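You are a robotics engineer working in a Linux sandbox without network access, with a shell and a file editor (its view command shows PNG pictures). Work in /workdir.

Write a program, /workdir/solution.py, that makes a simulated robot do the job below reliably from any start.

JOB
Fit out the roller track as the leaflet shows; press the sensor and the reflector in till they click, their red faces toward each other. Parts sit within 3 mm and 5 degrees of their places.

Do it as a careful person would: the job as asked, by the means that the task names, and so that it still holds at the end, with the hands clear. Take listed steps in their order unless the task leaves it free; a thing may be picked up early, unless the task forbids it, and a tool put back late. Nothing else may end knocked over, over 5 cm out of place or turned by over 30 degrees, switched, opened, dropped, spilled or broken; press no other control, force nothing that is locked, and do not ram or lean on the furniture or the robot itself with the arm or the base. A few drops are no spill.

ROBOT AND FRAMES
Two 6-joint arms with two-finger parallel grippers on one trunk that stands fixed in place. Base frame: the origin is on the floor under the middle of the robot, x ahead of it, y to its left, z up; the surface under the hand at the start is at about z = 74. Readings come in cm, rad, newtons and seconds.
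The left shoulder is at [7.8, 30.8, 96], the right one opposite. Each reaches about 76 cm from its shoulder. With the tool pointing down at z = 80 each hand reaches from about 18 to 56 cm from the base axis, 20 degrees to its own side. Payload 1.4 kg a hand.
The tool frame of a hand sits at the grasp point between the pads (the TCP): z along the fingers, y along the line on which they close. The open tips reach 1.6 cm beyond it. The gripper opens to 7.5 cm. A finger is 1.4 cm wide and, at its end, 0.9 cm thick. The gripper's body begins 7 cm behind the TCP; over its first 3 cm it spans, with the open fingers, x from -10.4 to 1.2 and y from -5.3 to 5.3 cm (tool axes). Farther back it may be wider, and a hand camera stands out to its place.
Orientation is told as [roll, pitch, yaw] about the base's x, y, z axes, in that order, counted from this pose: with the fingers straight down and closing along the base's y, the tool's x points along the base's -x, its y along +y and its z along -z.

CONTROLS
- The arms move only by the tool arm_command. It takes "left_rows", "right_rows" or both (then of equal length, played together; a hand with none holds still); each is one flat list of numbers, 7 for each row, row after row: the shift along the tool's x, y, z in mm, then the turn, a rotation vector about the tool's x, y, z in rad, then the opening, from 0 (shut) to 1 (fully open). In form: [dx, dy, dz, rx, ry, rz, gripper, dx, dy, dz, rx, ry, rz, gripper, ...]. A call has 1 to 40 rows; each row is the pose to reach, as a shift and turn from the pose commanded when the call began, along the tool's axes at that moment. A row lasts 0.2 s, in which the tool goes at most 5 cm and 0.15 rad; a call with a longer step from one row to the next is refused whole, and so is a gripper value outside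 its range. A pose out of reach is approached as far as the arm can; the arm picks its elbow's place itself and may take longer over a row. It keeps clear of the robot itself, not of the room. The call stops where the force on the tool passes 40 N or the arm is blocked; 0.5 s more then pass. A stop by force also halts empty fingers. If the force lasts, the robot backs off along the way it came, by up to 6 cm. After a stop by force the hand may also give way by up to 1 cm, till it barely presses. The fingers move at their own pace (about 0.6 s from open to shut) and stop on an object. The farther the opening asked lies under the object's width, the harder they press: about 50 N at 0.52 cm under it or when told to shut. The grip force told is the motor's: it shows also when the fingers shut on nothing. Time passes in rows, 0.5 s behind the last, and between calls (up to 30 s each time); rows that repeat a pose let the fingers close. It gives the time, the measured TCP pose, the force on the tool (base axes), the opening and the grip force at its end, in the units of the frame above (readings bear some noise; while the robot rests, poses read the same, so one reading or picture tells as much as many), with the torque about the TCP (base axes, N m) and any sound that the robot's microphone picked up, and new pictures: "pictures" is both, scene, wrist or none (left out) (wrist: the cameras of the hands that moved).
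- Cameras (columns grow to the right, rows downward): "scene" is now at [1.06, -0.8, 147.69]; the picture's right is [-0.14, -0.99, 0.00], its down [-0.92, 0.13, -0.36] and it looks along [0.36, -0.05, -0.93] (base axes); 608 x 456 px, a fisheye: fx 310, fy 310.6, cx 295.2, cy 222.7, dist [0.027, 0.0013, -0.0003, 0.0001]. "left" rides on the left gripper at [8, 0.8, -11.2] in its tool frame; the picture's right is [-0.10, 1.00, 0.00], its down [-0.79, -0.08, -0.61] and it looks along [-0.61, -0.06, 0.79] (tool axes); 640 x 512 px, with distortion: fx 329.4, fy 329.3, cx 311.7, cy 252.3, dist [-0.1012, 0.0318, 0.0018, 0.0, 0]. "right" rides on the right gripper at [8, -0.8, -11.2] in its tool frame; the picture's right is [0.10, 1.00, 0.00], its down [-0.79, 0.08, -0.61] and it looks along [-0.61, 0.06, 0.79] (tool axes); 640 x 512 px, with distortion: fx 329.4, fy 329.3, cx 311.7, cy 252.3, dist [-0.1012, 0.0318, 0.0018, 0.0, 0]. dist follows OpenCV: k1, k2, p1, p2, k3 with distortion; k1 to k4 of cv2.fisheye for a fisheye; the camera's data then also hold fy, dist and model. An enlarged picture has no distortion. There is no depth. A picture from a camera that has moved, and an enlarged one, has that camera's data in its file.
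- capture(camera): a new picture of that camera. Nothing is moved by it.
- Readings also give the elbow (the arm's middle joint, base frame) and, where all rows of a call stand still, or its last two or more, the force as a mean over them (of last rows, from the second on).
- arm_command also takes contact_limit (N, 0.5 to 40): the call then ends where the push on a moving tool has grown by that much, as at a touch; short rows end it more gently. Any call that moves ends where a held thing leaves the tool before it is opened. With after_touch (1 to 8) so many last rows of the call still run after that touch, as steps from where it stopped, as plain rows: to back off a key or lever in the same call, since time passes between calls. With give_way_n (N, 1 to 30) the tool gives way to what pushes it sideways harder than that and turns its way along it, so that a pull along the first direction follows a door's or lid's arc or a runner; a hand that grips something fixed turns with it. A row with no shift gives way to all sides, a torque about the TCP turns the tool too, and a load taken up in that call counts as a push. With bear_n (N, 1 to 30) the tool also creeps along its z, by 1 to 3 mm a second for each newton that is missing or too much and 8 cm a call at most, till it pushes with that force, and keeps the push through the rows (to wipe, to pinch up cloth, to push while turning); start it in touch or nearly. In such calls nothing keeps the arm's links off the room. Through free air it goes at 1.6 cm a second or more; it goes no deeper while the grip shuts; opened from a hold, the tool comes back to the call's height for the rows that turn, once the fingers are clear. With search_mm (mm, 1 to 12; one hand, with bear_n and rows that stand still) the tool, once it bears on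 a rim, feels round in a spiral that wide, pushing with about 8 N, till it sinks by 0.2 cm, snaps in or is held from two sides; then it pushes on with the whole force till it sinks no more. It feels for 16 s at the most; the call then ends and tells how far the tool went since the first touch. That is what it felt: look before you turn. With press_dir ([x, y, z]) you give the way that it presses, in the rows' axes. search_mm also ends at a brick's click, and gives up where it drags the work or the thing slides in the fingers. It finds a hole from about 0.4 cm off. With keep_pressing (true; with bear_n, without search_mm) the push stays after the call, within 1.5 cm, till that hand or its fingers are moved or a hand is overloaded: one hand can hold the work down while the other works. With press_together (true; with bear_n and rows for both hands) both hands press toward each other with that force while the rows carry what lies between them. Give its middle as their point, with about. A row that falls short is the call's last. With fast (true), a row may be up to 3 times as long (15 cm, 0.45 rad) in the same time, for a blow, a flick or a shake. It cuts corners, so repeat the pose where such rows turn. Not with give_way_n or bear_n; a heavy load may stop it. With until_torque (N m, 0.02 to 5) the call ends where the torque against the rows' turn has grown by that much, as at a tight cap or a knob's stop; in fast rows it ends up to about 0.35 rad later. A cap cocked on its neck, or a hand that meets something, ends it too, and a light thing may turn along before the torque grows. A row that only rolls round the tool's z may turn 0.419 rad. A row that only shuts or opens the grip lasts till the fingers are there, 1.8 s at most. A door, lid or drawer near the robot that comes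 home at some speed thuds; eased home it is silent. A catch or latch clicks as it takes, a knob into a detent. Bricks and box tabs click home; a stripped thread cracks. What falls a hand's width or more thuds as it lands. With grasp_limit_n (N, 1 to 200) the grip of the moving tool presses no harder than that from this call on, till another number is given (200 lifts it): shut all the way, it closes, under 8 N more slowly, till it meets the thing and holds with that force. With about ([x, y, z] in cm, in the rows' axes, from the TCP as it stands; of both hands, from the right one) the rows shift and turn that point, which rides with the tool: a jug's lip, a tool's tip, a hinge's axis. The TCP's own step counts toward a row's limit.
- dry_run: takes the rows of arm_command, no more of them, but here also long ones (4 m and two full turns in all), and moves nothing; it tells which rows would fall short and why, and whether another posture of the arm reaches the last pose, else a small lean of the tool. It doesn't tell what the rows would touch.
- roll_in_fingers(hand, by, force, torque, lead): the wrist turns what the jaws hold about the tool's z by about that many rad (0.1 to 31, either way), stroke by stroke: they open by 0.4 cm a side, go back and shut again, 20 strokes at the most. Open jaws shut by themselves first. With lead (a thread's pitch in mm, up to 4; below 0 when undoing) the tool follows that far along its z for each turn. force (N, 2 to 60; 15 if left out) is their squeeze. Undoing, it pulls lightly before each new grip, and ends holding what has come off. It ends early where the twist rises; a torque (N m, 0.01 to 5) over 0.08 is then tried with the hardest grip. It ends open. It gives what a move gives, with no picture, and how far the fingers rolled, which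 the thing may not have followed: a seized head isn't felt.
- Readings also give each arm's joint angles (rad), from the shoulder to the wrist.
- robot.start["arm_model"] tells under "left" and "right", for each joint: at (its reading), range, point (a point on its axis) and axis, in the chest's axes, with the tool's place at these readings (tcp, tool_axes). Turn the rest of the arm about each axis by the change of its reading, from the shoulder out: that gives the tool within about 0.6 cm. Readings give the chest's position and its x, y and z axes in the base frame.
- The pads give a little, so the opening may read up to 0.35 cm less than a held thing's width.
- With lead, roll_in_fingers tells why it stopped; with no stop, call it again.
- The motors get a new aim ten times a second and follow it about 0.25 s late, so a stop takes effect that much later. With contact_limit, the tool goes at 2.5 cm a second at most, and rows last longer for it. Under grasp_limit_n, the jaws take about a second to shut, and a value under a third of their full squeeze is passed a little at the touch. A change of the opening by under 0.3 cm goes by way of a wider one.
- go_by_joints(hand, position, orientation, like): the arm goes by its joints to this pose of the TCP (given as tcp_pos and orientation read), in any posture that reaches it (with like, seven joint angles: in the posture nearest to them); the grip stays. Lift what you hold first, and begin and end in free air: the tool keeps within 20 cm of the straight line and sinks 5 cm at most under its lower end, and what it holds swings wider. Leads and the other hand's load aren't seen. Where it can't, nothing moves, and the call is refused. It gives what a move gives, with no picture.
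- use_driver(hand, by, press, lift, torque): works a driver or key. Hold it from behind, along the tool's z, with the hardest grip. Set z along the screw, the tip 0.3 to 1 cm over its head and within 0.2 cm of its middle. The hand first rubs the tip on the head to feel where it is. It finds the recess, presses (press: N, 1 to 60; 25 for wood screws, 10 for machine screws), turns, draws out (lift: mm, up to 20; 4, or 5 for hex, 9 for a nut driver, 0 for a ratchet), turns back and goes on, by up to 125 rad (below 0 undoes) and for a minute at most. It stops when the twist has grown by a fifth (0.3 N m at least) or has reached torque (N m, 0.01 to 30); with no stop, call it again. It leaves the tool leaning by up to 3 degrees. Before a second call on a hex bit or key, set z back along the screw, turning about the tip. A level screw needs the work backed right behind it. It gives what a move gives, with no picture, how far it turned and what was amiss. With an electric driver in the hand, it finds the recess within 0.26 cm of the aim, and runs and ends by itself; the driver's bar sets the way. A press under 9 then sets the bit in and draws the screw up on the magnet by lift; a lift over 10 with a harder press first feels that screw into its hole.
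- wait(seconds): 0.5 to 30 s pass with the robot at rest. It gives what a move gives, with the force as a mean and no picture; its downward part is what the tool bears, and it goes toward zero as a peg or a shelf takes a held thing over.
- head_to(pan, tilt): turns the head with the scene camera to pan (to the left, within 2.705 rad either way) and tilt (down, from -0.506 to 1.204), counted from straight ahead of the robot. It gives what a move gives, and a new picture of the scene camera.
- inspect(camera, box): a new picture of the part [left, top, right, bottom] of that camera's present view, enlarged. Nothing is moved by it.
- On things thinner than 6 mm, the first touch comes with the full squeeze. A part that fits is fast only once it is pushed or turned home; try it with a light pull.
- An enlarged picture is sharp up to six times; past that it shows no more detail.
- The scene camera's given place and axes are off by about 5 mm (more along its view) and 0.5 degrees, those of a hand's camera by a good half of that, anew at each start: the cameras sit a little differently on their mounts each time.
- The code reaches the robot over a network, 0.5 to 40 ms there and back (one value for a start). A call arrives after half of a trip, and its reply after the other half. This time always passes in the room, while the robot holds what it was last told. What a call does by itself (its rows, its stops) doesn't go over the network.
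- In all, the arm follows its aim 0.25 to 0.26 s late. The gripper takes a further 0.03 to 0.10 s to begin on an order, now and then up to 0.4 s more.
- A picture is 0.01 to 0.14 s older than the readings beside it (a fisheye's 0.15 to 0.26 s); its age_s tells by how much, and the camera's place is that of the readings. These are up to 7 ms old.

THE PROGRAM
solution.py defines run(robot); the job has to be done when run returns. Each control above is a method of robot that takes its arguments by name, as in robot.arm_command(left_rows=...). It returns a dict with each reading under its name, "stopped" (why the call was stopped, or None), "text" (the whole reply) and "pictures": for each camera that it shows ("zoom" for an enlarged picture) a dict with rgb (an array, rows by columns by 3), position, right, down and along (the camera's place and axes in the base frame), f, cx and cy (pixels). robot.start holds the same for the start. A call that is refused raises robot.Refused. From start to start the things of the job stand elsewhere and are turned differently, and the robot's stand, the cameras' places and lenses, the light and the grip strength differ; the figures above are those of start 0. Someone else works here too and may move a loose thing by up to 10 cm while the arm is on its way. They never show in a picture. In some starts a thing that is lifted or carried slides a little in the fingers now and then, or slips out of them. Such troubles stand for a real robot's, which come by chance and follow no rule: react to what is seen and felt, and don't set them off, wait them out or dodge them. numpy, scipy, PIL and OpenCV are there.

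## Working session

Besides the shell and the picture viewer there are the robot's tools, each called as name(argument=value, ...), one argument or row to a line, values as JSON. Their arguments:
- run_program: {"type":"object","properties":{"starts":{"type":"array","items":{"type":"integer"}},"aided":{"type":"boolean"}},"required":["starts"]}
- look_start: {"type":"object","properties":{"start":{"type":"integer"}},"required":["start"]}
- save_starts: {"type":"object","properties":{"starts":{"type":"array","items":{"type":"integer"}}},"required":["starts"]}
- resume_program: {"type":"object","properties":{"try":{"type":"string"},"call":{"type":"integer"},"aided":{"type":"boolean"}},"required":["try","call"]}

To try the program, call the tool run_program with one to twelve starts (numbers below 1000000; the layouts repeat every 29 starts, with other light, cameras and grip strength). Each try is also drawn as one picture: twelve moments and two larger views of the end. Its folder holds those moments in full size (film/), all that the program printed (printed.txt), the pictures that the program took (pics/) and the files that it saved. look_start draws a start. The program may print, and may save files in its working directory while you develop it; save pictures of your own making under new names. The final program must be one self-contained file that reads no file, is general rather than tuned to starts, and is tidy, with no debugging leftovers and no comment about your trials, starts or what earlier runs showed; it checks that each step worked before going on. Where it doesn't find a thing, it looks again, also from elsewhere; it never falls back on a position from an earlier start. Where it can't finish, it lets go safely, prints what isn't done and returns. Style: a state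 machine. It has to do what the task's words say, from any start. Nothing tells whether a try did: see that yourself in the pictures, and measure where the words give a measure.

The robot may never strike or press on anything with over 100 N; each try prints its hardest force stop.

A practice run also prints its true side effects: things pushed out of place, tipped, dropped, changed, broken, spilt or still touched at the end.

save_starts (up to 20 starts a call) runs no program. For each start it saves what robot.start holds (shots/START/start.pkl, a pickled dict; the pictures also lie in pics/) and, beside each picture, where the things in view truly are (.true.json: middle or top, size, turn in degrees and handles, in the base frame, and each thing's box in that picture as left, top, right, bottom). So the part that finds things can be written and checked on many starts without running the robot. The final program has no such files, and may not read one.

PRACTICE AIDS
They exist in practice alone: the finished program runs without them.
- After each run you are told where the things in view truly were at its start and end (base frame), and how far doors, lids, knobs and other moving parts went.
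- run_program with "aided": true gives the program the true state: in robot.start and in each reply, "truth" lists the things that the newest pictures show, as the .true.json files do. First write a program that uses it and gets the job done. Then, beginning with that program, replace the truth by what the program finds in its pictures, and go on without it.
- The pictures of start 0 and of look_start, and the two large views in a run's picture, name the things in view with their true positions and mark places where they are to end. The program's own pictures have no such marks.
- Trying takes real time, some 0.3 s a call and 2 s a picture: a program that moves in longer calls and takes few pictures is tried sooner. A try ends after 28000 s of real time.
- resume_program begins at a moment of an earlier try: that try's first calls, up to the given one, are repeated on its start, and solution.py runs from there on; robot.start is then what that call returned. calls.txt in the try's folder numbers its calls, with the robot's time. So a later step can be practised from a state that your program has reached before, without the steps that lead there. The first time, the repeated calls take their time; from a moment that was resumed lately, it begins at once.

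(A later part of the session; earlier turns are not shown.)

```bash
cd /workdir; python dev/show.py 046_start44 213 217 243 249 251 260 -c -s420; sed -n '1228,1262p' runs/046_start44/log.txt | cut -c1-130
```

```text
  c818 r n6  at[7.38 -11.52 10.14] lag[-0.20 0.06 -0.85] w0.99 F[-12 0 1] 
  # inserted [-0.05 0.09 -0.52][-0.8 0.3 -0.2]
  c819 r n2  at[7.31 -11.40 10.22] lag[-0.13 -0.06 -0.38] w0.99 F[1 -0 0] 
  c820 r n39  at[7.33 -11.51 9.75] lag[-0.14 0.06 0.10] w0.99 F[-8 0 1] 
  # inserted [0.01 0.08 -0.12][0.5 -0.2 0.2]
  c821 r n6  at[7.34 -11.54 9.73] lag[-0.15 0.14 -0.18] w0.99 F[7 -1 2] 
  c822 r n6  at[7.29 -11.45 9.71] lag[-0.10 0.11 -0.46] w0.99 F[1 -1 2] 
  c823 r n6  at[7.30 -11.44 9.69] lag[-0.08 0.11 -0.74] w0.99 F[2 -1 4] 
  c824 r n6  at[7.35 -11.58 9.63] lag[-0.12 0.26 -0.99] w0.99 F[-9 -0 4] 
  f248 locate e0.71 p1.00 s0.16 at[-0.01 -0.00 -0.05][0.0 -0.0 0.0] sd[0.012 0.041 0.021]
  f249 held reflector e0.65 p0.70 s0.71 at[7.38 -10.86 6.38][4.2 0.4 -0.3] sd[0.050 0.185 0.150]
  # seen [0.02 0.16 -0.18][-4.2 -0.4 0.3]
== press call 825 t 1628 real 1587
  c826 r n5  at[7.32 -11.46 9.69] lag[-0.07 0.14 -1.59] w0.99 F[-2 -2 4] 
  c827 r n5  at[7.32 -11.46 9.66] lag[-0.07 0.15 -2.16] w0.99 F[-4 -2 6] 
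  c828 r n5  at[7.33 -11.48 9.62] lag[-0.08 0.16 -2.72] w0.99 F[-2 -3 8] 
  c829 r n5  at[7.34 -11.55 9.59] lag[-0.10 0.23 -3.29] w0.99 F[-4 -4 8] 
  c830 r n18  at[7.37 -11.59 9.61] lag[-0.12 0.27 -3.31] w0.99 F[1 -3 7] 
  c831 r n5  at[7.39 -11.63 9.52] lag[-0.14 0.31 -3.82] w0.99 F[-7 -5 11] 
  c832 r n5  at[7.41 -11.65 9.50] lag[-0.16 0.33 -4.40] w0.99 F[-3 -6 12] 
  c833 r n5  at[7.41 -11.67 9.46] lag[-0.16 0.35 -4.96] w0.99 F[-10 -6 14] 
  c834 r n22  at[7.30 -11.52 10.10] lag[-0.06 0.21 0.76] w0.99 F[1 -1 -2] 
  # pulled [-0.10 0.14 0.64][-4.0 -1.2 0.4]
== release call 834 t 1649 real 1600
  c835 r n3  at[7.39 -11.64 10.20] lag[-0.10 0.16 0.05] w0.99 F[1 1 0] 
  c836 r n4  at[7.34 -11.61 9.99] lag[-0.05 0.12 0.26] w3.60 F[0 0 -0] 
  c837 r n13  at[7.31 -11.69 15.01] lag[-0.02 0.21 0.74] w3.60 F[-1 1 -2] 
== check call 837 t 1655 real 1603
  f250 locate e0.79 p1.00 s0.17 at[0.11 0.11 0.04][0.1 -0.0 -0.2] sd[0.014 0.081 0.026]
  f251 part reflector e0.49 p0.70 s0.80 at[7.82 -10.43 5.23][0.7 -3.4 0.0] sd[0.044 0.215 0.062]
  # placed [-0.42 -0.27 0.97][-0.7 3.4 -0.0]
== choose call 838 t 1655 real 1604
== verify call 838 t 1655 real 1604
  c839 r n28  at[-44.85 -59.86 25.78] lag[-0.11 0.33 -0.02] w3.60 F[1 1 -1] 
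  f252 verify brake roller e0.64 p1.00 s0.53 at[0.02 -6.76 4.46][0.1 0.0 -0.1] sd[0.097 0.016 0.123]
```

View /workdir/pics/show.png

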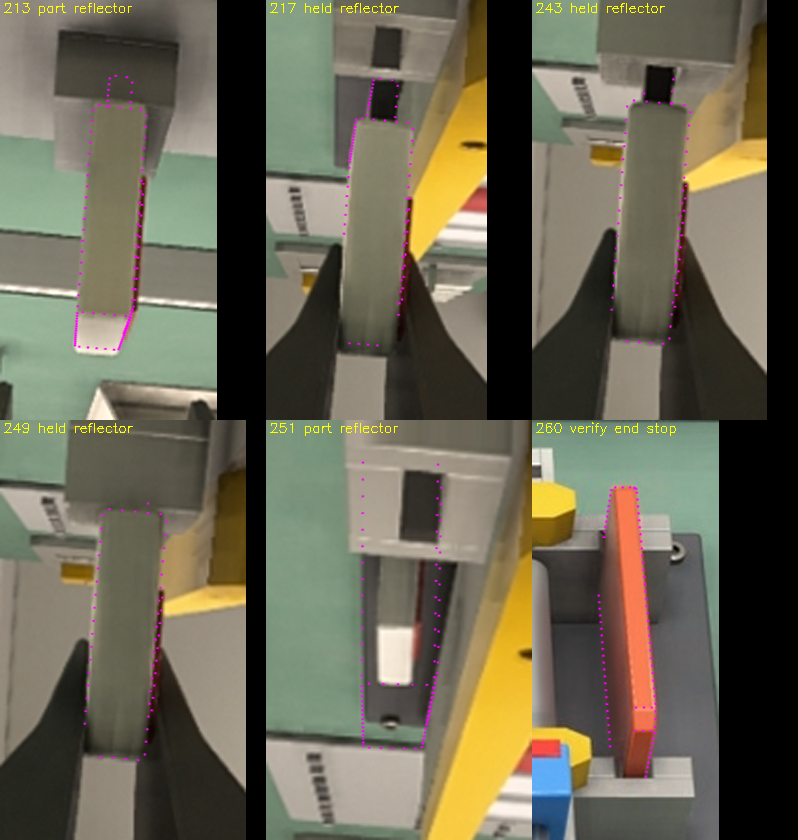

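```bash
cd /workdir && ls src && cat src/70_job.py
```

```text
10_geometry.py
20_shapes.py
30_vision.py
40_arm.py
45_head.py
50_bench.py
60_plan.py
70_job.py
devlog.py

# ----------------------------------------------------------------------------------- the job

HEAD_POSES = [(0.0, 1.0), (0.15, 0.9), (-0.15, 1.1)]
LOOKOUTS = [(8.5, 9), (8.5, -8), (10, -43), (-2.5, 8), (-2.5, -8), (-7, -28), (18, -28), (-7, 30), (18, 32), (5, 46), (-11, 0)]
PROBES = [0.0, 0.0, 0.15, -0.15, 0.0, 0.3, -0.3]
ALONG_PADS = np.array([1, 0, 1, 0, 1, 0])


class GiveUp(Exception):
    """The job cannot be finished."""


class Job:
    """The state machine. Every state is a method that returns the next state."""

    def __init__(self, robot):
        self.robot, self.head = robot, Head(robot)
        self.arms = [Arm(robot, side) for side in ("left", "right")]
        self.bench = self.planner = self.move = None
        self.hints, self.ghosts, self.fallen, self.verified = [], [], set(), set()
        self.setbacks, self.attempts = collections.Counter(), collections.Counter()

    def setback(self, what, most):
        """Count a thing that went wrong, and give up if it keeps happening."""
        self.setbacks[what] += 1
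        if self.setbacks[what] > most:
            raise GiveUp(what)
        print(f"Setback: {what}.")
        LOG.text("SETBACK", what)  # DEV

    def allow(self, what, most):
        """Tells whether a precaution may be taken once more."""
        self.setbacks[what] += 1
        LOG.text("PRECAUTION", what)  # DEV
        return self.setbacks[what] <= most

    # ---- moving

    def carried(self, arm):
        return [] if arm.held is None else [self.move.part]

    def route(self, arm, joints):
        """Move an arm through free air to a posture. Tells whether it got there."""
        carried = self.carried(arm)
        load = place(arm.held, carried[0].kind.cloud[::3]) if carried else np.zeros((0, 3))
        legs = plan_route(arm, joints, self.bench.relief(*carried), load)
        return legs is not None and all(arm.play(arm.path(leg, 0.7 if carried else 1.0)) for leg in legs)

    def park(self, arm):
        """Fold an arm away. Tells whether it is out of the way."""
        return np.abs(arm.joints - arm.PARKED).max() < 0.2 or self.route(arm, arm.PARKED) or self.route(arm, arm.PARKED)

    def travel(self, arm, tool):
        """Bring a hand to a pose, with the other arm out of the way. Tells whether it got there."""
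        if not all(self.park(other) for other in self.arms if other is not arm):
            raise GiveUp("an arm cannot get out of the other's way")
        arm.trim = np.eye(4)
        joints, room = arm.solve(tool)
        return room > 0 and self.route(arm, joints)

    def turn_back(self):
        """The held part is to go back to where it lay, to be gripped in another way."""
        move = self.move
        self.planner.failed += [move.over_source(0)] * 3
        move.target, move.seat, move.entry, move.release_gap = move.source, None, 0.0, move.gap

    def tool_at_target(self):
        """The tool's pose that brings the held part to its target. A roller need not be spun for it.

        Later attempts probe what the camera judges worst: a guide's heading, and how other parts sit along the pads.
        """
        move, arm, frame = self.move, self.move.arm, self.move.target
        probe = PROBES[self.attempts[move.part] % len(PROBES)]
        if move.part.kind is GUIDE:
            return frame @ pose(GUIDE_HOLES[0], turn(Z * probe / 12)) @ pose(-GUIDE_HOLES[0]) @ inverse(arm.held)
        if move.part.kind.rolls:
            here = arm.tool @ arm.held
            frame = pose(frame[:3, 3], Rotation.align_vectors([frame[:3, 0]], [here[:3, 0]])[0].as_matrix() @ here[:3, :3])
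        return pose(probe * np.cross(Z, arm.tool[:3, 1])) @ frame @ inverse(arm.held)

    # ---- seeing

    def look(self, arm, touching=False):
        """A view from the hand. The arm finds its own place from the fixtures in it, or else from the seated parts."""
        carried, doubt = self.carried(arm), levered(1.5 * arm.doubt(), -arm.tool[:3, 3])
        for landmarks in (FIXTURES, self.bench.landmarks()):
            view = arm.look()
            if not arm.sightings:
                arm.find_mount(view)
            load = [(arm.tool @ arm.held, part.kind.shape.solids) for part in carried]
            view.block([arm.hand(), self.bench.shoulders] + load + self.bench.things(*carried))
            found = fit_widely(view, landmarks, np.eye(4), doubt, *((4000, 5) if len(arm.sightings) < 4 else (600, 2)))
            LOG.fit("locate", view, landmarks, found)  # DEV
            view.anchored = found.edges > 0.42 and found.share > 0.04
            if view.anchored or found.share < 0.01:
                break
        if view.anchored:
            tool = inverse(found.pose) @ arm.tool
            if not touching:
                arm.learn(tool, levered(found.covariance, tool[:3, 3]))
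            arm.anchor(tool)
            view.camera = arm.tool @ arm.mount
        return view

    def look_at(self, point, *details):
        """The arm that has gone to look at a point and its view, or twice None."""
        arm, tool = self.planner.viewpoint(point, *details)
        if arm:
            arm.opening = FULL_OPENING
        return (arm, self.look(arm)) if arm and self.travel(arm, tool) else (None, None)

    def measure(self, arm, view, part, seat=None, tries=2400):
        """Fit a part where it is believed to lie, or in a seat. The pale rails must not pass for the reflector."""
        view.block([arm.hand()] + self.bench.blockers(part))
        if part.kind is REFLECTOR and seat is None and view.anchored:
            self.bench.explain(view)
        beliefs = [(seat, spread(0.08, 0.5))] if seat is not None else []
        beliefs += self.bench.beliefs(part, view.eye)
        extra = 0 if view.anchored else levered(arm.doubt(), part.pose[:3, 3] - arm.tool[:3, 3])
        found = fit_part(view, part.kind, [(frame, doubt + extra) for frame, doubt in beliefs], tries)
        LOG.fit("part " + part.kind.name, view, part.kind.shape, found)  # DEV
        return found

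    def second_look(self, part, seat=None):
        """A view of a part from another side and its fit in it, if an arm gets there. Seen edge-on, the stop tells little."""
        arm, view = self.look_at(part.middle, part, part.pose[:3, 1] * (part.kind is STOP))
        return arm and (view, self.measure(arm, view, part, seat))

    def measure_held(self, touching=False):
        """See how the part sits in the hand, and the hand over the track. Tells whether both showed."""
        move, arm, kind = self.move, self.move.arm, self.move.part.kind
        view = self.look(arm, touching).block([arm.hand()] + self.bench.blockers(move.part))
        firm, slid = spread([0.25, 0.06, 0.2], [0.8, 1.5, 0.8], arm.tool[:3, :3]), spread([0.7, 0.1, 0.5], [2, 11, 2], arm.tool[:3, :3])
        beliefs = [(arm.tool @ held, levered(doubt, arm.tool[:3, :3] @ held[:3, 3])) for held, doubt in ((move.gripped, firm), (arm.held, slid))]
        found = fit_part(view, kind, beliefs, 3600, held=True)
        LOG.fit("held " + kind.name, view, kind.shape, found)  # DEV
        if found.merit > SURE:
            arm.held = inverse(arm.tool) @ found.pose
            if kind.offset(found.pose, kind.settled(beliefs[0][0])) > 0.5:
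                move.gripped = arm.held
        return found.merit > SURE and (view.anchored or move.seat is None)

    def take_in(self, view):
        """Add the missing parts that a view shows. What only may be one is noted for a closer look."""
        for thorough in (False, True):
            self.bench.explain(view)
            kinds = [kind for kind in KINDS if self.bench.missing(kind) and not (thorough and kind in self.fallen)]
            found = [part for kind in kinds for part in self.bench.find(view, kind, thorough or kind in self.fallen)]
            for part in found:
                part.merit *= 0.7 ** sum(ghost.kind is part.kind and part.kind.offset(part.pose, ghost.pose) < 0.8 for ghost in self.ghosts)
            for part in distinct(found, 0.16):
                if self.bench.missing(part.kind) and not any(part.overlaps(other) for other in self.bench.parts):
                    doubts = (thorough or part.toppled or part.kind in self.fallen) + 2 * any(part.covers(other, view.eye) for other in self.bench.loose())
                    if part.merit > SURE * 1.25**doubts:
                        self.bench.parts.append(part)
                    else:
                        self.hints.append(part.middle)
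        LOG.parts("survey", view, self.bench.parts)  # DEV

    def lose(self, part, what, most):
        """Forget a part that is not where it should be, and go to find it."""
        self.bench.parts.remove(part)
        self.hints = [part.middle]
        self.fallen.add(part.kind)
        self.setback(f"the {part.kind.name} {what}", most)
        return self.survey

    def disbelieve(self, part):
        """Nothing is where the part was seen, so what showed there counts for less from now on."""
        self.ghosts.append(part)
        return self.lose(part, "is not where it was seen", 6)

    # ---- states: getting to know the bench

    def find_track(self):
        for arm in self.arms:
            arm.play(arm.path([arm.aim, arm.PARKED]))
        for pan, tilt in HEAD_POSES:
            self.head.base = np.eye(4)
            track = self.head.find_track(self.head.point(pan, tilt))
            leaflet = None if track is None else self.head.find_leaflet()
            if leaflet is not None:
                self.bench = Bench(leaflet, inverse(track))
                self.planner = Planner(self.bench, self.arms)
                for arm in self.arms:
                    arm.base = inverse(track)
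                return self.survey
        raise GiveUp("the track and its leaflet were not found")

    def survey(self):
        """Find the loose parts with the head's camera."""
        for arm in self.arms:
            self.park(arm)
        self.hints += [part.middle for part in self.bench.loose()]
        self.bench.parts[:] = [part for part in self.bench.parts if part.seat is not None]
        self.head.point(*HEAD_POSES[0])
        self.take_in(self.head.overview(self.bench.things()).block(self.bench.blockers()))
        return self.calibrate

    def calibrate(self):
        for arm in self.arms:
            toward = np.clip(arm.shoulder[1], -20, 20) / 20
            for x, y, z, yaw, pitch in ((-2, 12, 18, 0, 8), (-1, -6, 15, 45, 20), (0, 22, 15, -50, 0), (-3, 4, 14, -70, 12), (-4, 0, 20, 0, 15)):
                if len(arm.sightings) < 4:
                    at = np.array([x, y * toward, z])
                    heading = np.arctan2(*(at - arm.shoulder)[1::-1])
                    axes = turn(Z * heading) @ turn(-Y * pitch * DEG) @ turn(Z * yaw * toward * DEG) @ TOOL_DOWN
                    if self.travel(arm, pose(at, axes)):
                        view = self.look(arm)
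                        arm.tint = view.measure_tint(arm.tint) if view.anchored and not yaw else arm.tint
            if len(arm.sightings) < 2:
                raise GiveUp(f"the {arm.side} hand's camera does not find the track")
        return self.look_around

    def look_around(self):
        """Look with the hands' cameras for the parts that the head did not see."""
        lookouts, seen = [np.array([x, y, 1.5]) for x, y in LOOKOUTS], []
        while any(map(self.bench.missing, KINDS)) and lookouts and len(seen) < 18:
            point = self.hints.pop(0) if self.hints else lookouts.pop(0)
            if not any(np.linalg.norm(point - other) < 2.5 for other in seen + [part.middle for part in self.bench.loose()]):
                seen.append(point)
                arm, view = self.look_at(point)
                if arm:
                    self.take_in(view.block([arm.hand()] + self.bench.blockers()))
        self.hints = []
        return self.choose

    def tell_face(self):
        """Find out which side of the reflector is the red one."""
        part = self.bench.loose(REFLECTOR)[0]
        if not self.allow("look at the reflector", 8):
            raise GiveUp("the reflector's red face does not show")
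        if self.setbacks["look at the reflector"] == 4 and (move := self.planner.aside(part)):
            self.move = move
            return self.approach
        arm, view = self.look_at(part.middle + 0.4 * part.pose[:3, 2], part, part.pose[:3, 0])
        if arm:
            found = self.measure(arm, view, part)
            if found.merit < SURE / 2:
                return self.lose(part, "is not where it was seen", 4)
            part.pose = part.kind.settled(found.pose)
            part.tell_face(view)
        return self.choose

    # ---- states: moving one part

    def choose(self):
        kind = next((kind for kind in KINDS if self.bench.open_places(kind)), None)
        kind = next((kind for kind in KINDS if self.bench.open_places(kind) and kind not in LOG.skip), None)  # DEV
        if kind in (GUIDE, STOP, None) and kind not in self.verified:
            self.verified.add(kind)
            return self.verify
        if kind is None:
            return self.finish
        if not self.bench.loose(kind):
            self.setback(f"a {kind.name} is missing", 1)
            return self.survey
        self.move = self.planner.next_move(kind)
        if self.move is None:
            self.setback(f"no {kind.name} can be gripped", 2)
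            return self.survey
        if self.move.seat is not None and not self.move.part.face_known:
            return self.tell_face
        if not self.allow("moves", 45):
            raise GiveUp("too many moves were needed")
        LOG.move(self.move)  # DEV
        return self.approach

    def approach(self):
        """Hover over the part and see whether it and its neighbours lie as they did."""
        move, arm, part = self.move, self.move.arm, self.move.part
        arm.opening = move.width + 2 * move.gap
        if not any(self.travel(arm, move.over_source(height)) for height in (7, 5, 3.5)):
            self.planner.failed.append(move.over_source(0))
            self.setback(f"the hand does not get to the {part.kind.name}", 5)
            return self.choose
        view = self.look(arm)
        if not self.aim_at_part(view):
            return self.seek
        for other in self.bench.loose():
            if other is not part and np.linalg.norm(other.middle - part.middle) < 12 + other.kind.radius:
                found = self.measure(arm, view, other, tries=600)
                if found.merit > 1.3 * SURE and found.share > 0.7 and view.anchored:
                    other.pose = other.kind.settled(found.pose)
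                elif found.merit < 0.1 and found.share > 0.8 and self.allow("survey for a neighbour", 3):
                    return self.survey
        tools = (part.pose @ move.turn @ move.grip)[None]
        cost, room = grip_costs(arm, tools, np.array([move.width]), self.bench.relief(part))
        if (np.isinf(cost[0]) or room[0] < min(move.gap, 0.5)) and self.allow(("new grip", part), 1):
            return self.choose
        if move.target is not None:
            move.gap = room[0] or move.gap
        return self.grasp

    def aim_at_part(self, view):
        """Set the move's source by a view from close by. Tells whether the part is there."""
        move, part = self.move, self.move.part
        found = self.measure(move.arm, view, part)
        if found.merit < SURE * 0.7 ** self.setbacks["seek", part]:
            return False
        move.source = part.kind.settled(found.pose) @ move.turn
        if view.anchored or part.kind.offset(found.pose, part.pose) > 1:
            part.pose = part.kind.settled(found.pose)
            self.bench.rest(part, view.eye)
        return True

    def seek(self):
        """The part does not show from over it. See from another side whether it is there."""
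        part = self.move.part
        _, found = self.allow(("seek", part), 2) and self.second_look(part) or (None, None)
        if found and found.merit > SURE:
            part.pose = part.kind.settled(found.pose)
            self.planner.failed.append(self.move.over_source(0))
            return self.choose
        return self.disbelieve(part)

    def grasp(self):
        move, arm, part = self.move, self.move.arm, self.move.part
        arm.opening = move.width + 2 * move.gap
        arm.glide(move.over_source(3.0), 0.8)
        before = move.source
        if not self.aim_at_part(self.look(arm)):
            return self.seek
        if part.kind.offset(move.source, part.kind.settled(before)) > 0.8 and self.allow("look again", 6):
            return self.choose
        tool, empty = move.over_source(0), False
        arm.lower(move.over_source(1.2), 0.6, move.way)
        arm.lower(tool, 0.3, move.way)
        LOG.note("at grip", gap(tool, arm.tool))  # DEV
        if gap(tool, arm.tool)[2] > -0.3:
            if move.target is None:
                return self.haul
            arm.set_opening(0)
            if abs(arm.reading("width") + 0.12 - move.width) < 0.35:
                planned = inverse(move.grip)
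                arm.held = move.gripped = nudged(planned, gap(inverse(arm.tool) @ move.source, planned) * ALONG_PADS)
                part.seat = None
                return self.carry
            empty = arm.reading("width") < 0.2 and move.width > 1
            arm.set_opening(move.width + 2 * move.gap)
        arm.shift(np.r_[4.5 * move.way, 0, 0, 0])
        self.planner.failed.append(tool)
        if empty or part.kind.clicks:
            return self.disbelieve(part)
        self.setback(f"the grip on the {part.kind.name} missed", 6)
        return self.choose

    def haul(self):
        """Pinch a roller, gently lest it shoot away, draw it nearer along the bench and see anew how it lies."""
        move, arm = self.move, self.move.arm
        self.planner.failed.append(move.over_source(0))
        arm.set_opening(0, 16, grasp_limit_n=7)
        if arm.reading("width") > 0.25 and move.haul.any():
            arm.lower(pose(move.haul) @ move.over_source(0.3), 0.9, -unit(move.haul))
        LOG.note("hauled", gap(move.over_source(0), arm.tool))  # DEV
        arm.set_opening(move.width + 1.0, grasp_limit_n=200)
        arm.rise(4.5)
        return self.survey

    def carry(self):
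        move, arm = self.move, self.move.arm
        arm.glide(raised(arm.tool, 2.5), 0.4)
        while not any(self.travel(arm, raised(move.target @ inverse(arm.held), max(move.entry, 0.5) + height)) for height in (2.0, 1.2, 0.5)):
            self.setback(f"there is no way to carry the {move.part.kind.name}", 3)
            self.turn_back()
        return self.align

    def align(self):
        """Bring the part to just above where it goes in."""
        move, arm = self.move, self.move.arm
        for height, stride in ((0.9, 0.45), (0.1, 0.2)):
            if not self.measure_held():
                self.setback(f"the {move.part.kind.name} is hard to see in the hand", 8)
            over = raised(self.tool_at_target(), move.entry + height)
            LOG.note("align", gap(over, arm.tool))  # DEV
            if gap(over, arm.tool)[2] > -2 * stride:
                arm.glide(raised(over, 2.5 * stride), 0.3)
            arm.lower(over, stride)
        LOG.note("at entry", gap(over, arm.tool))  # DEV
        return self.insert if move.entry else self.set_down

    def set_down(self):
        self.move.arm.lower(raised(self.tool_at_target(), -0.25), 0.2)
        return self.release

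    def insert(self):
        """Lower the part. If it lands on the rim, rub it round there lightly.

        A guide's far hole is out of sight, so the guide is swivelled about its near pin.
        """
        move, arm, kind = self.move, self.move.arm, self.move.part.kind
        tool, arm.heard = self.tool_at_target(), ""
        for radius in (None, 0.35, 0.55):
            if radius and gap(tool, arm.tool)[2] < -0.3 and "snap" not in arm.heard:
                arm.rise(-arm.lag()[2] - 0.3, 0.3)
                arm.wiggle(radius)
            arm.lower(tool, 0.3)
            LOG.note("inserted", gap(tool, arm.tool))  # DEV
        if "snap" in arm.heard:
            return self.release
        arm.lower(raised(tool, -0.25), 0.3)
        if kind is GUIDE:
            arm.swivel(place(move.target, GUIDE_HOLES)[0], 4 * DEG)
        seen = self.measure_held(touching=True)
        LOG.note("seen", gap(move.target, arm.tool @ arm.held))  # DEV
        if kind.offset(arm.tool @ arm.held, move.target) < 0.6 * move.entry or (not seen and gap(tool, arm.tool)[2] > -0.3):
            return self.press if kind.clicks and move.seat is not None else self.release
        return self.back_out

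    def press(self):
        """Push harder step by step, till the part clicks."""
        arm = self.move.arm
        for stage in range(7):
            if "snap" in arm.heard:
                return self.release
            if stage == 4:
                arm.wiggle(0.15, turns=2)
            arm.rise(-0.6, 0.15)
        pressed = arm.tool
        arm.rise(-arm.lag()[2] + 1.4, 0.3)
        LOG.note("pulled", gap(arm.tool, pressed))  # DEV
        fast = "snap" in arm.heard or gap(arm.tool, pressed)[2] < 0.7
        return self.release if fast else self.back_out

    def back_out(self):
        move, arm = self.move, self.move.arm
        height = move.entry + 1.8 + gap(move.target, arm.tool @ arm.held)[2]
        arm.shift(np.r_[-arm.lag()[:2] * 0.7, height - arm.lag()[2], 0, 0, 0], 0.4)
        self.attempts[move.part] += 1
        self.setback(f"the {move.part.kind.name} did not go in", 24)
        if self.attempts[move.part] % len(PROBES):
            return self.align
        self.turn_back()
        return self.carry

    def release(self):
        move, arm, part = self.move, self.move.arm, self.move.part
        arm.shift(-0.8 * arm.lag(), 0.3)
        part.pose, arm.held = part.kind.settled(move.target), None
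        arm.set_opening(move.width + 2 * move.release_gap)
        arm.glide(raised(arm.tool, 5.5), 0.45)
        return self.check

    def check(self):
        """See whether the part has stayed where it was put."""
        move, arm, part = self.move, self.move.arm, self.move.part
        view = self.look(arm)
        expected = part.pose if move.entry else None
        found = self.measure(arm, view, part, expected)
        fast = part.kind.clicks and move.seat is not None
        if found.merit < SURE or (part.kind is STOP and not STOP.sits(found, part.pose, view)):
            view, found = self.second_look(part, expected) or (view, found)
        if found.merit < SURE and not fast:
            return self.lose(part, "is not where it was put", 4)
        LOG.note("placed", gap(part.pose, part.kind.settled(found.pose)))  # DEV
        if move.seat is not None and (fast or part.kind.sits(found, move.seat, view)):
            part.pose, part.seat, self.attempts[part] = move.seat, move.seat, 0
            return self.choose
        if view.anchored:
            part.pose = part.kind.settled(found.pose)
        self.attempts[part] = 0 if move.seat is None else self.attempts[part] + 1
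        if move.seat is not None:
            self.setback(f"the {part.kind.name} does not sit right", 6)
        return self.choose

    def recover(self):
        self.move.part.pose = pose(np.r_[self.move.arm.tool[:2, 3], 3.0])
        return self.lose(self.move.part, "slipped out of the fingers", 8)

    # ---- states: ending

    def verify(self):
        """With the hands clear, see that what has been fitted still sits in its place."""
        for arm in self.arms:
            self.park(arm)
        self.head.point(*HEAD_POSES[0])
        overview = self.head.overview(self.bench.things())
        for part in [part for part in self.bench.parts if part.seat is not None and not part.kind.clicks]:
            found = fit(overview.block(self.bench.blockers(part)), part.kind.shape, part.pose, spread(0.15, 1.5), (4, 3, 2, 2))
            LOG.fit("verify " + part.kind.name, overview, part.kind.shape, found)  # DEV
            if found.merit < 1.3 * SURE or not part.kind.sits(found, part.seat, overview):
                view, found = self.second_look(part, part.seat) or (overview, found)
                if not part.kind.sits(found, part.seat, view):
                    self.verified.clear()
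                    if found.merit < SURE:
                        return self.lose(part, "has left its place", 3)
                    part.pose, part.seat = part.kind.settled(found.pose), None
                    self.setback(f"the {part.kind.name} has left its place", 3)
        return self.choose

    def give_up(self):
        """Put a held part back where it was taken from."""
        for arm in self.arms:
            if arm.held is not None:
                tool, arm.trim = self.move.source @ inverse(arm.held), np.eye(4)
                if not self.travel(arm, raised(tool, 2.0)):
                    tool = raised(arm.tool, -arm.tool[2, 3])
                arm.lower(tool, 0.6)
                arm.held = None
                arm.set_opening(self.move.width + 2 * self.move.gap)
                arm.rise(5.0)
        return self.finish

    def finish(self):
        if self.bench:
            for arm in self.arms:
                self.park(arm)
        counts = [(len(self.bench.open_places(kind) if self.bench else kind.places), kind.name) for kind in KINDS]
        undone = ", ".join(f"{count} x {name}" for count, name in counts if count)
        print(f"Not fitted: {undone}." if undone else "The roller track is fitted out.")

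    def work(self, state):
        while state:
            LOG.state(self, state)  # DEV
            try:
                state = state()
            except Dropped:
                state = self.finish if state == self.give_up else self.recover
            except (GiveUp, self.robot.Refused) as reason:
                print(f"Giving up: {reason}.")
                LOG.text("GIVE UP", reason)  # DEV
                state = None if state == self.finish else self.finish if state == self.give_up else self.give_up


def run(robot):
    job = Job(robot)
    job.work(job.find_track)
```

```bash
cd /workdir && cat src/60_plan.py
```

```text
# ---------------------------------------------------------------------------------- planning

# How far each finger stands off a part, the margins asked beside and under it, and the cost.
# The first is a last resort for picking up: a finger may graze what is next to the part.
ROOMS = ((0.1, 0.0, -0.2, 20.0), (0.12, 0.1, 0.0, 9.0), (0.25, 0.2, 0.17, 3.0), (0.5, 0.2, 0.17, 1.5), (0.8, 0.3, 0.17, 0.3), (1.3, 0.5, 0.17, 0.0))
DETOUR = 4.0
PINCHES = np.array([pose(axes=turn(X * spin * DEG) @ TOOL_DOWN @ turn(Y * side * pitch * DEG)) @ pose(-Z * depth)
                    for spin, side, pitch, depth in itertools.product((0, -7, 7), (1, -1), (15, 30, 38, 42, 45, 47, 49, 51), (1.3, 1.7))])


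def posture_costs(arm, tools, relief):
    """What it costs to have the hand's body at each pose; infinite where it cannot be."""
    costs = np.full(len(tools), np.inf)
    live = np.linalg.norm(tools[:, :2, 3] - arm.shoulder[:2], axis=1) < 75
    live[live] = relief.clearance(tools[live], BODY_POINTS, 0.5) > 0.3
    if live.any():
        room = np.minimum(arm.solve(tools[live])[1], arm.solve(raised(tools[live], 3.0))[1])
        crowding = sum(ramp(relief.clearance(tools[live], BODY_POINTS, margin), margin + 0.5, 0) for margin in (1.0, 2.0))
        eyes = (raised(tools[live], 3.0) @ arm.mount)[:, None, :3, 3]
        rays = eyes + (tools[live, None, :3, 3] - eyes) * span(0.1, 0.6, 0.1)[:, None]
        blind = (relief.under(rays, 2.0) > np.maximum(rays[..., 2], 10)).any(1)
        costs[live] = np.where(room > 0.02, 5 * ramp(room, 0.4, 0.03) ** 2 + 1.5 * crowding + 12 * blind, np.inf)
    return costs


def grip_costs(arm, tools, widths, relief, weight=1.0, rooms=ROOMS):
    """What it costs to have the fingers round a part at each pose, and how far they may stand off."""
    costs, gaps = np.full(len(tools), np.inf), np.zeros(len(tools))
    for width in np.unique(widths):
        free = (widths == width) & (tools[:, 2, 2] < -0.4)
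        for room, beside, under, cost in rooms:
            free[free] = relief.clearance(tools[free], finger_points(width + 2 * room), beside) > under
            costs[free], gaps[free] = weight * cost, room
        free, fins = (widths == width) & (gaps > 0), finger_points(width + 1.0)
        costs[free] += 1.5 * (relief.clearance(tools[free], fins[fins[:, 2] < 0], 0.5) < 0.4)
        costs[free] += 1.8 * ramp(relief.clearance(tools[free], fins, 0.5), 0.4, 0.1)
    costs[gaps > 0] += posture_costs(arm, tools[gaps > 0], relief)
    return costs, gaps


class Move:
    """One arm takes a part from `source` to `target`; these are poses of the part.

    `grip` is the tool's pose in the part's frame, `seat` the place in the track, if it goes to one.
    `entry` is how deep it goes into a seat or a berth. A move without a target draws the part along the bench by `haul`.
    """

    def __init__(self, arm, part, cost, source, grip, width, gap, target=None, release_gap=0.0, goal=None):
        self.arm, self.part, self.cost, kind = arm, part, cost, part.kind
        self.source, self.turn, self.grip, self.width = source, inverse(part.pose) @ source, grip, width
        self.gap, self.target, self.release_gap = gap, target, release_gap
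        self.seat = goal if among(goal, kind.places) else None
        self.entry = kind.entry if among(goal, kind.places + list(kind.berths)) else 0.0
        self.gripped = self.haul = None

    @property
    def way(self):
        """The side from which the hand comes."""
        return self.source[:3, 2] if self.part.kind.rolls else Z

    def over_source(self, height):
        return pose(self.way * height) @ self.source @ self.grip


def among(frame, frames):
    return any(frame is other for other in frames)


def cheapest(moves):
    return min((move for move in moves if move), key=lambda move: move.cost, default=None)


class Planner:
    """Decides which part goes where next, by which arm and in which grip."""

    def __init__(self, bench, arms):
        self.bench, self.arms, self.failed, self.sights = bench, arms, [], []

    def distrust(self, tools):
        """The extra cost of poses like those in which a grip has failed."""
        return sum(4 * (np.linalg.norm(gap(tool, tools) * (1, 1, 1, 6, 6, 6), axis=1) < 1.5) for tool in self.failed)

    def pick_costs(self, arm, kind, start, picks, relief):
        """What each of these picks costs for a part that lies at `start`, and how far the fingers may stand off."""
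        turns, grips = picks.T
        tools = start @ kind.turns[turns] @ kind.grips[grips]
        costs, gaps = grip_costs(arm, tools, kind.widths[grips], relief)
        return costs + self.distrust(tools) + kind.pick_costs[turns, grips], gaps

    def move(self, arm, part, start, goals, relief, bound=np.inf):
        """The arm's easiest move of a part to one of the goals (pairs of cost and pose), if under the bound."""
        kind, best = part.kind, None
        ends = (np.array([frame for _, frame in goals])[:, None] @ kind.twins).reshape(-1, 4, 4)
        extras = np.repeat([cost for cost, _ in goals], len(kind.twins))
        weight = 1.0 if kind.clicks and not among(goals[0][1], kind.places) else 0.4
        for batch in kind.batches:
            turns, grips = batch.T
            if kind.pick_costs[turns[0], grips[0]] + extras.min() >= bound:
                break
            costs, gaps = self.pick_costs(arm, kind, start, batch, relief)
            order = np.argsort(costs)[:np.sum(costs + extras.min() < bound)]
            order = order[np.sort(np.unique(grips[order], return_index=True)[1])][:None if part.toppled else max(16, 600 // len(ends))]
            if len(order):
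                tools = (ends[:, None] @ kind.grips[grips[order]]).reshape(-1, 4, 4)
                put_costs, put_gaps = grip_costs(arm, tools, np.tile(kind.widths[grips[order]], len(ends)), relief, weight, ROOMS[1:])
                totals = put_costs + np.add.outer(extras, costs[order]).ravel()
                if totals.min() < bound:
                    end, pick = divmod(totals.argmin(), len(order))
                    bound, pick = totals.min(), order[pick]
                    best = Move(arm, part, bound, start @ kind.turns[turns[pick]], kind.grips[grips[pick]], kind.widths[grips[pick]], gaps[pick],
                                ends[end], put_gaps[totals.argmin()], goals[end // len(kind.twins)][1])
        return best

    def direct(self, parts, places, *ignored):
        """The easiest move of one of the parts to one of the places, the first place preferred."""
        goals, reliefs = list(enumerate(places)), [self.bench.relief(part, *ignored) for part in parts]
        for bound in (8.0, np.inf):
            best = None
            for (part, relief), arm in itertools.product(zip(parts, reliefs), self.arms):
                best = self.move(arm, part, part.pose, goals, relief, best.cost if best else bound) or best
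            if best:
                return best
        return None

    def relay(self, parts, places):
        """A seated roller is moved on, to leave its place to one that cannot be brought so far."""
        seated = [other for other in self.bench.parts if other.kind is parts[0].kind and other.seat is not None]
        for move in sorted(filter(None, (self.direct([other], places) for other in seated)), key=lambda move: move.cost):
            if onward := self.direct(parts, [move.part.seat], move.part):
                move.cost += onward.cost + DETOUR / 2
                return move
        return None

    def grippers(self, part, *ignored):
        """The arms that can grip a part."""
        relief = self.bench.relief(part, *ignored)
        return [arm for arm in self.arms
                if any(np.isfinite(self.pick_costs(arm, part.kind, part.pose, batch, relief)[0]).any() for batch in part.kind.batches)]

    def fetch(self, part):
        """The fingers pinch one end of a roller that cannot be picked up. They swing it round as they close, and draw it nearer."""
        relief, itself, moves = self.bench.relief(part), Relief([part.thing]), []
        for twin, end, angle in itertools.product(part.kind.twins, (-4.3, -3.6, -2.9, -2.2, 2.5), np.array([0, -20, 20, -35, 35, -50, 50]) * DEG):
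            sweep = part.pose @ twin @ pose(end * X, turn(np.outer(np.linspace(0, angle, 10), Z))) @ pose(-end * X)
            if relief.clearance(sweep, 0.9 * part.kind.cloud, 0).min() > -0.1 and sweep[-1, 0, 3] > BENCH_X[0] + 7:
                for arm, room in itertools.product(self.arms, (1.3, 2.5)):
                    if move := self.pinch(arm, part, sweep[-1], pose(end * X) @ PINCHES, room, (relief, itself)):
                        move.cost += 3 * DETOUR + 5 * abs(angle) + 8 * max(abs(end) + abs(np.tan(angle)) - 3.3, 0) + room
                        moves += [move] * bool(angle or move.haul.any())
        return cheapest(moves)

    def pinch(self, arm, part, swung, grips, room, reliefs):
        """The easiest of these grips on a roller as it will lie when swung, with the haul toward the shoulder that can follow."""
        costs = posture_costs(arm, swung @ grips, reliefs[0])
        costs, grips = costs[np.isfinite(costs)], grips[np.isfinite(costs)]
        tools, inward = swung @ grips, (arm.shoulder - part.middle) * (1, 1, 0)
        for relief, (margin, cost) in itertools.product(reliefs, ((0.3, np.inf), (0.6, 3.0), (0.9, 1.5))):
            costs[relief.clearance(tools, finger_points(ROLLER_WIDTH + 2 * room), margin) < 0.1] += cost
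        if not np.isfinite(costs).any():
            return None
        steps = pose(np.outer(np.arange(1, np.clip(np.linalg.norm(inward) - 52, 2, 9)), unit(inward)))
        free = reliefs[0].clearance(steps[:, None] @ tools, np.vstack([finger_points(ROLLER_WIDTH + 1.0), BODY_POINTS]), 0.5) > 0.1
        hauls = np.cumprod(free & (reliefs[0].clearance(steps @ swung, 0.9 * part.kind.cloud, 0.4) > -0.1)[:, None], 0).sum(0)
        costs += self.distrust(tools) + 0.6 * (8 - hauls) + 5 * (grips[:, 2] @ (0, 0, TIP, 1) + 0.25)
        move = Move(arm, part, costs.min(), swung, grips[costs.argmin()], ROLLER_WIDTH, room)
        move.haul = hauls[costs.argmin()] * unit(inward)
        return move

    def free_spots(self, part, arm, relief):
        """Costs and poses for putting the part down on open, level bench beside the track, as it lies or more upright."""
        kind, ranked = part.kind, []
        spots = lattice(span(BENCH_X[0] + 7, 26, 1.0), span(BENCH_Y[0] + 7, 50, 1.0), [0])
        spots = spots[(np.abs(spots[:, 0]) > 10) | (np.abs(spots[:, 1]) > 19.5)]
        spots[:, 2] = self.bench.fixed.under(spots)
        spots = spots[spots[:, 2] < 0.7]
        lying, *others = sorted(kind.rests, key=lambda rest: -rest[2] @ part.pose[2, :3])
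        higher = [rest for rest in others if rest[2, 2] > max(lying[2, 2], -0.6) + 0.3]
        for rest, yaw in itertools.product([lying] + higher[:1], span(0, 330, 30) * DEG):
            if yaw < np.pi or len(kind.twins) == 1:
                frames = kind.lying(turn(Z * yaw) @ rest, spots)
                points = place(frames, kind.cloud[::4])
                level = (np.abs(relief.under(points) - spots[:, 2:]).max(1) < 0.05) & (points[..., 0].min(1) > BENCH_X[0] + 2)
                crowding = np.array([relief.under(points, margin).max(1) - spots[:, 2] for margin in (0.6, 1.5, 3.0)])
                cost = (2 * ramp(crowding[1:], 0, 2.5).sum(0) + spots[:, 2] + np.linalg.norm(spots - part.middle, axis=1) / 30
                        + ((np.linalg.norm(spots[:, :2] - arm.shoulder[:2], axis=1) - 40) / 16) ** 2 + kind.rolls * abs(np.sin(yaw))
                        + 18 * (part.toppled and rest is kind.rests[0]))
                cost[~level | (crowding[0] > 0.05)] = np.inf
                for rank in range(4):
                    if np.isfinite(cost.min()):
                        best = cost.argmin()
                        ranked.append((cost[best] + rank, cost[best], frames[best]))
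                        cost[np.linalg.norm(spots - spots[best], axis=1) < 8] = np.inf
        return [entry[1:] for entry in sorted(ranked, key=lambda entry: entry[0])[:None if part.toppled else 24]]

    def aside(self, part):
        """A move to a berth or a spot on the bench from which the part can be taken on to its place.

        A toppled part is laid so that a leaning hand can stand it up, in its place or in a berth.
        """
        kind, relief, moves = part.kind, self.bench.relief(part), []
        later = Relief([(seat, other.shape.solids) for other in KINDS[2:KINDS.index(kind)] for seat in other.places], relief)
        places = [(0, seat) for seat in self.bench.open_places(kind) or kind.places]
        berths = [(-6.0, berth) for berth in kind.berths
                  if np.linalg.norm(gap(berth, part.pose)[:2]) > 1 and relief.clearance(berth, kind.cloud[kind.cloud[:, 2] > 0.3], 0.6) > 0]
        ends, bound = [places] + [[(DETOUR, berth) for _, berth in berths]] * (part.toppled and len(berths) > 0), 9.0 + 15 * part.toppled
        for arm in self.grippers(part):
            goals = []
            for cost, frame in berths + self.free_spots(part, arm, relief):
                onward = cheapest(self.move(other, part, frame, end, later, bound) for other in self.arms for end in ends)
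                goals.append((cost + DETOUR + (onward.cost if onward else 1.7 * bound), frame))
            moves.append(goals and self.move(arm, part, part.pose, goals, relief))
        return cheapest(moves)

    def unblock(self, part):
        """A move that takes away what keeps the fingers from a part."""
        others = [other for other in self.bench.parts if other is not part and not (other.kind.clicks and other.seat is not None)]
        for other in sorted(others, key=lambda other: np.linalg.norm(other.middle - part.middle) - other.kind.radius)[:3]:
            if self.grippers(part, other) and (move := self.aside(other)):
                return move
        return None

    def next_move(self, kind):
        """The next move toward seating the parts of this kind. The track is cleared first."""
        places = self.bench.open_places(kind)
        inside = sorted((part for part in self.bench.loose() if part.in_track), key=lambda part: part.kind is kind)
        parts = inside or self.bench.loose(kind)
        if len(inside) > 1 or parts[0].kind is not kind:
            move = next(filter(None, map(self.aside, inside)), None)
        else:
            move = self.direct(parts, places)
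            if not move or move.cost > 9:
                move = cheapest([move, kind.rolls and self.relay(parts, places)] + [self.aside(part) for part in ([move.part] if move else parts)])
        if not move or move.cost > 4 * DETOUR:
            move = cheapest([move] + [self.fetch(part) for part in ([move.part] if move else parts) if part.kind.rolls and part.seat is None])
        return move or next(filter(None, map(self.unblock, parts)), None)

    def viewpoint(self, point, part=None, facing=np.zeros(3)):
        """An arm and a pose from which its camera sees a point: from above, from a new side and, if given, along a line."""
        relief, screen, options = self.bench.relief(), self.bench.relief(part), []
        earlier = np.reshape([sight for target, sight in self.sights if np.linalg.norm(target - point) < 2], (-1, 3))
        for arm in self.arms:
            heading = turn(Z * np.arctan2(*(point - arm.shoulder)[1::-1]))
            axes = [heading @ turn(-Y * lean) @ turn(Z * yaw) @ TOOL_DOWN for lean in span(-10, 40, 10) * DEG for yaw in span(-105, 105, 15) * DEG]
            tools = np.vstack([pose(point, axes) @ pose((ahead, 0, -12)) for ahead in (-2, 3, 8)])
            sights = unit((tools @ arm.mount)[:, :3, 3] - point)
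            costs = posture_costs(arm, tools, relief) - 12 * sights[:, 2] - 12 * np.abs(sights @ facing)
            rays = point + sights[:, None] * span(1.2, 14, 0.25)[:, None]
            costs += sum(5 * (screen.under(rays, margin) > rays[..., 2]).any(1) for margin in (0.1, 0.6))
            costs += 4 * ramp(sights @ earlier.T, 0.9, 1).sum(1)
            costs[relief.clearance(tools, finger_points(FULL_OPENING), 2.0) < 2.5] = np.inf
            options.append((costs.min(), arm, tools[costs.argmin()], sights[costs.argmin()]))
        cost, arm, tool, sight = min(options, key=lambda option: option[0])
        self.sights.append((point, sight))
        return (arm, tool) if np.isfinite(cost) else (None, None)


def escape(arm, joints, points, relief):
    """Postures that lead from this one up into free air, and their clearances.

    After the first bit, the way bends aside from what is tall and from the edge of the arm's reach.
    """
    steps = np.vstack([[1.5 * Z]] + [ring(rise * Z, radius, count=8) for rise in (1.5, 0) for radius in (0.8, 1.8)])
    postures, clearances = [joints], [relief.clearance(arm.tool_at(joints), points, 2.0)]
    while clearances[-1] < 14 and len(postures) < 18:
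        tools = pose(steps) @ arm.tool_at(postures[-1])
        tried, room = arm.solve(tools)
        touch, near, wide = (np.minimum(relief.clearance(tools, points, margin), 14) for margin in (0.3, 1.0, 2.0))
        merit = touch + near + wide - np.linalg.norm(steps[:, :2], axis=1) * (1.5 + 3 * (touch[0] < 2))
        merit[(room < 0.02) | (touch < min(touch[0], 0.3))] = -np.inf
        if np.isinf(merit.max()):
            break
        postures.append(tried[merit.argmax()])
        clearances.append(wide[merit.argmax()])
    return postures, np.array(clearances)


def crossings(arm, start, end):
    """Ways from one posture to another: direct, drawn in toward the shoulder, and with the arm folded."""
    direct = np.linspace(start, end, 7)
    yield list(direct)
    for pull, picks in itertools.product((3, 6, 10, 14, 19), ([0, 1, 2, 3, 4, 5, 6], [0, 0, 2, 3, 4, 6, 6])):
        tools = arm.tool_at(direct[picks])
        inward = unit((arm.shoulder - tools[:, :3, 3]) * (1, 1, 0)) * np.array([0, 0.9, 1, 1, 1, 0.9, 0])[:, None]
        postures, room = arm.solve(pose(pull * inward) @ tools)
        if room[1:-1].min() > 0.02:
            yield list(postures)
    for folded in (0.5, 1):
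        middle = direct[3].copy()
        middle[1:5] += folded * (arm.PARKED - middle)[1:5]
        yield [start, middle, end]


def plan_route(arm, goal, relief, load):
    """Legs (lists of postures) from here to the goal: up, across and down. None if there is no way.

    A load is kept low and over the bench.
    """
    points = np.vstack([finger_points(round(max(arm.opening, arm.reading("width")), 1))[::2], BODY_POINTS, load])
    routes, escapes = [], [escape(arm, joints, points, relief) for joints in (arm.aim, goal)]
    for margin, heights in ((2.0, (2.5, 4.5, 7.0, 10.5)), (2.0, (13.5,)), (1.0, (4.5, 7.0, 10.5, 13.5))):
        for height in heights:
            up, down = (postures[:1 + np.argmax(np.minimum(clearances, height))] for postures, clearances in escapes)
            for across in crossings(arm, up[-1], down[-1]):
                tools = arm.tool_at(subdivided(across, 42 // (len(across) - 1)))
                if relief.clearance(tools, points, margin).min() > 0.9 * margin:
                    cost = tools[:, 2, 3].mean() + len(load[:1]) * 10 * ramp(tools[:, 0, 3], BENCH_X[0] + 8, BENCH_X[0]).max()
                    routes.append((cost, [leg for leg in (up, across, down[::-1]) if len(leg) > 1]))
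                    break
        if routes:
            return min(routes, key=lambda route: route[0])[1]
    return None
```

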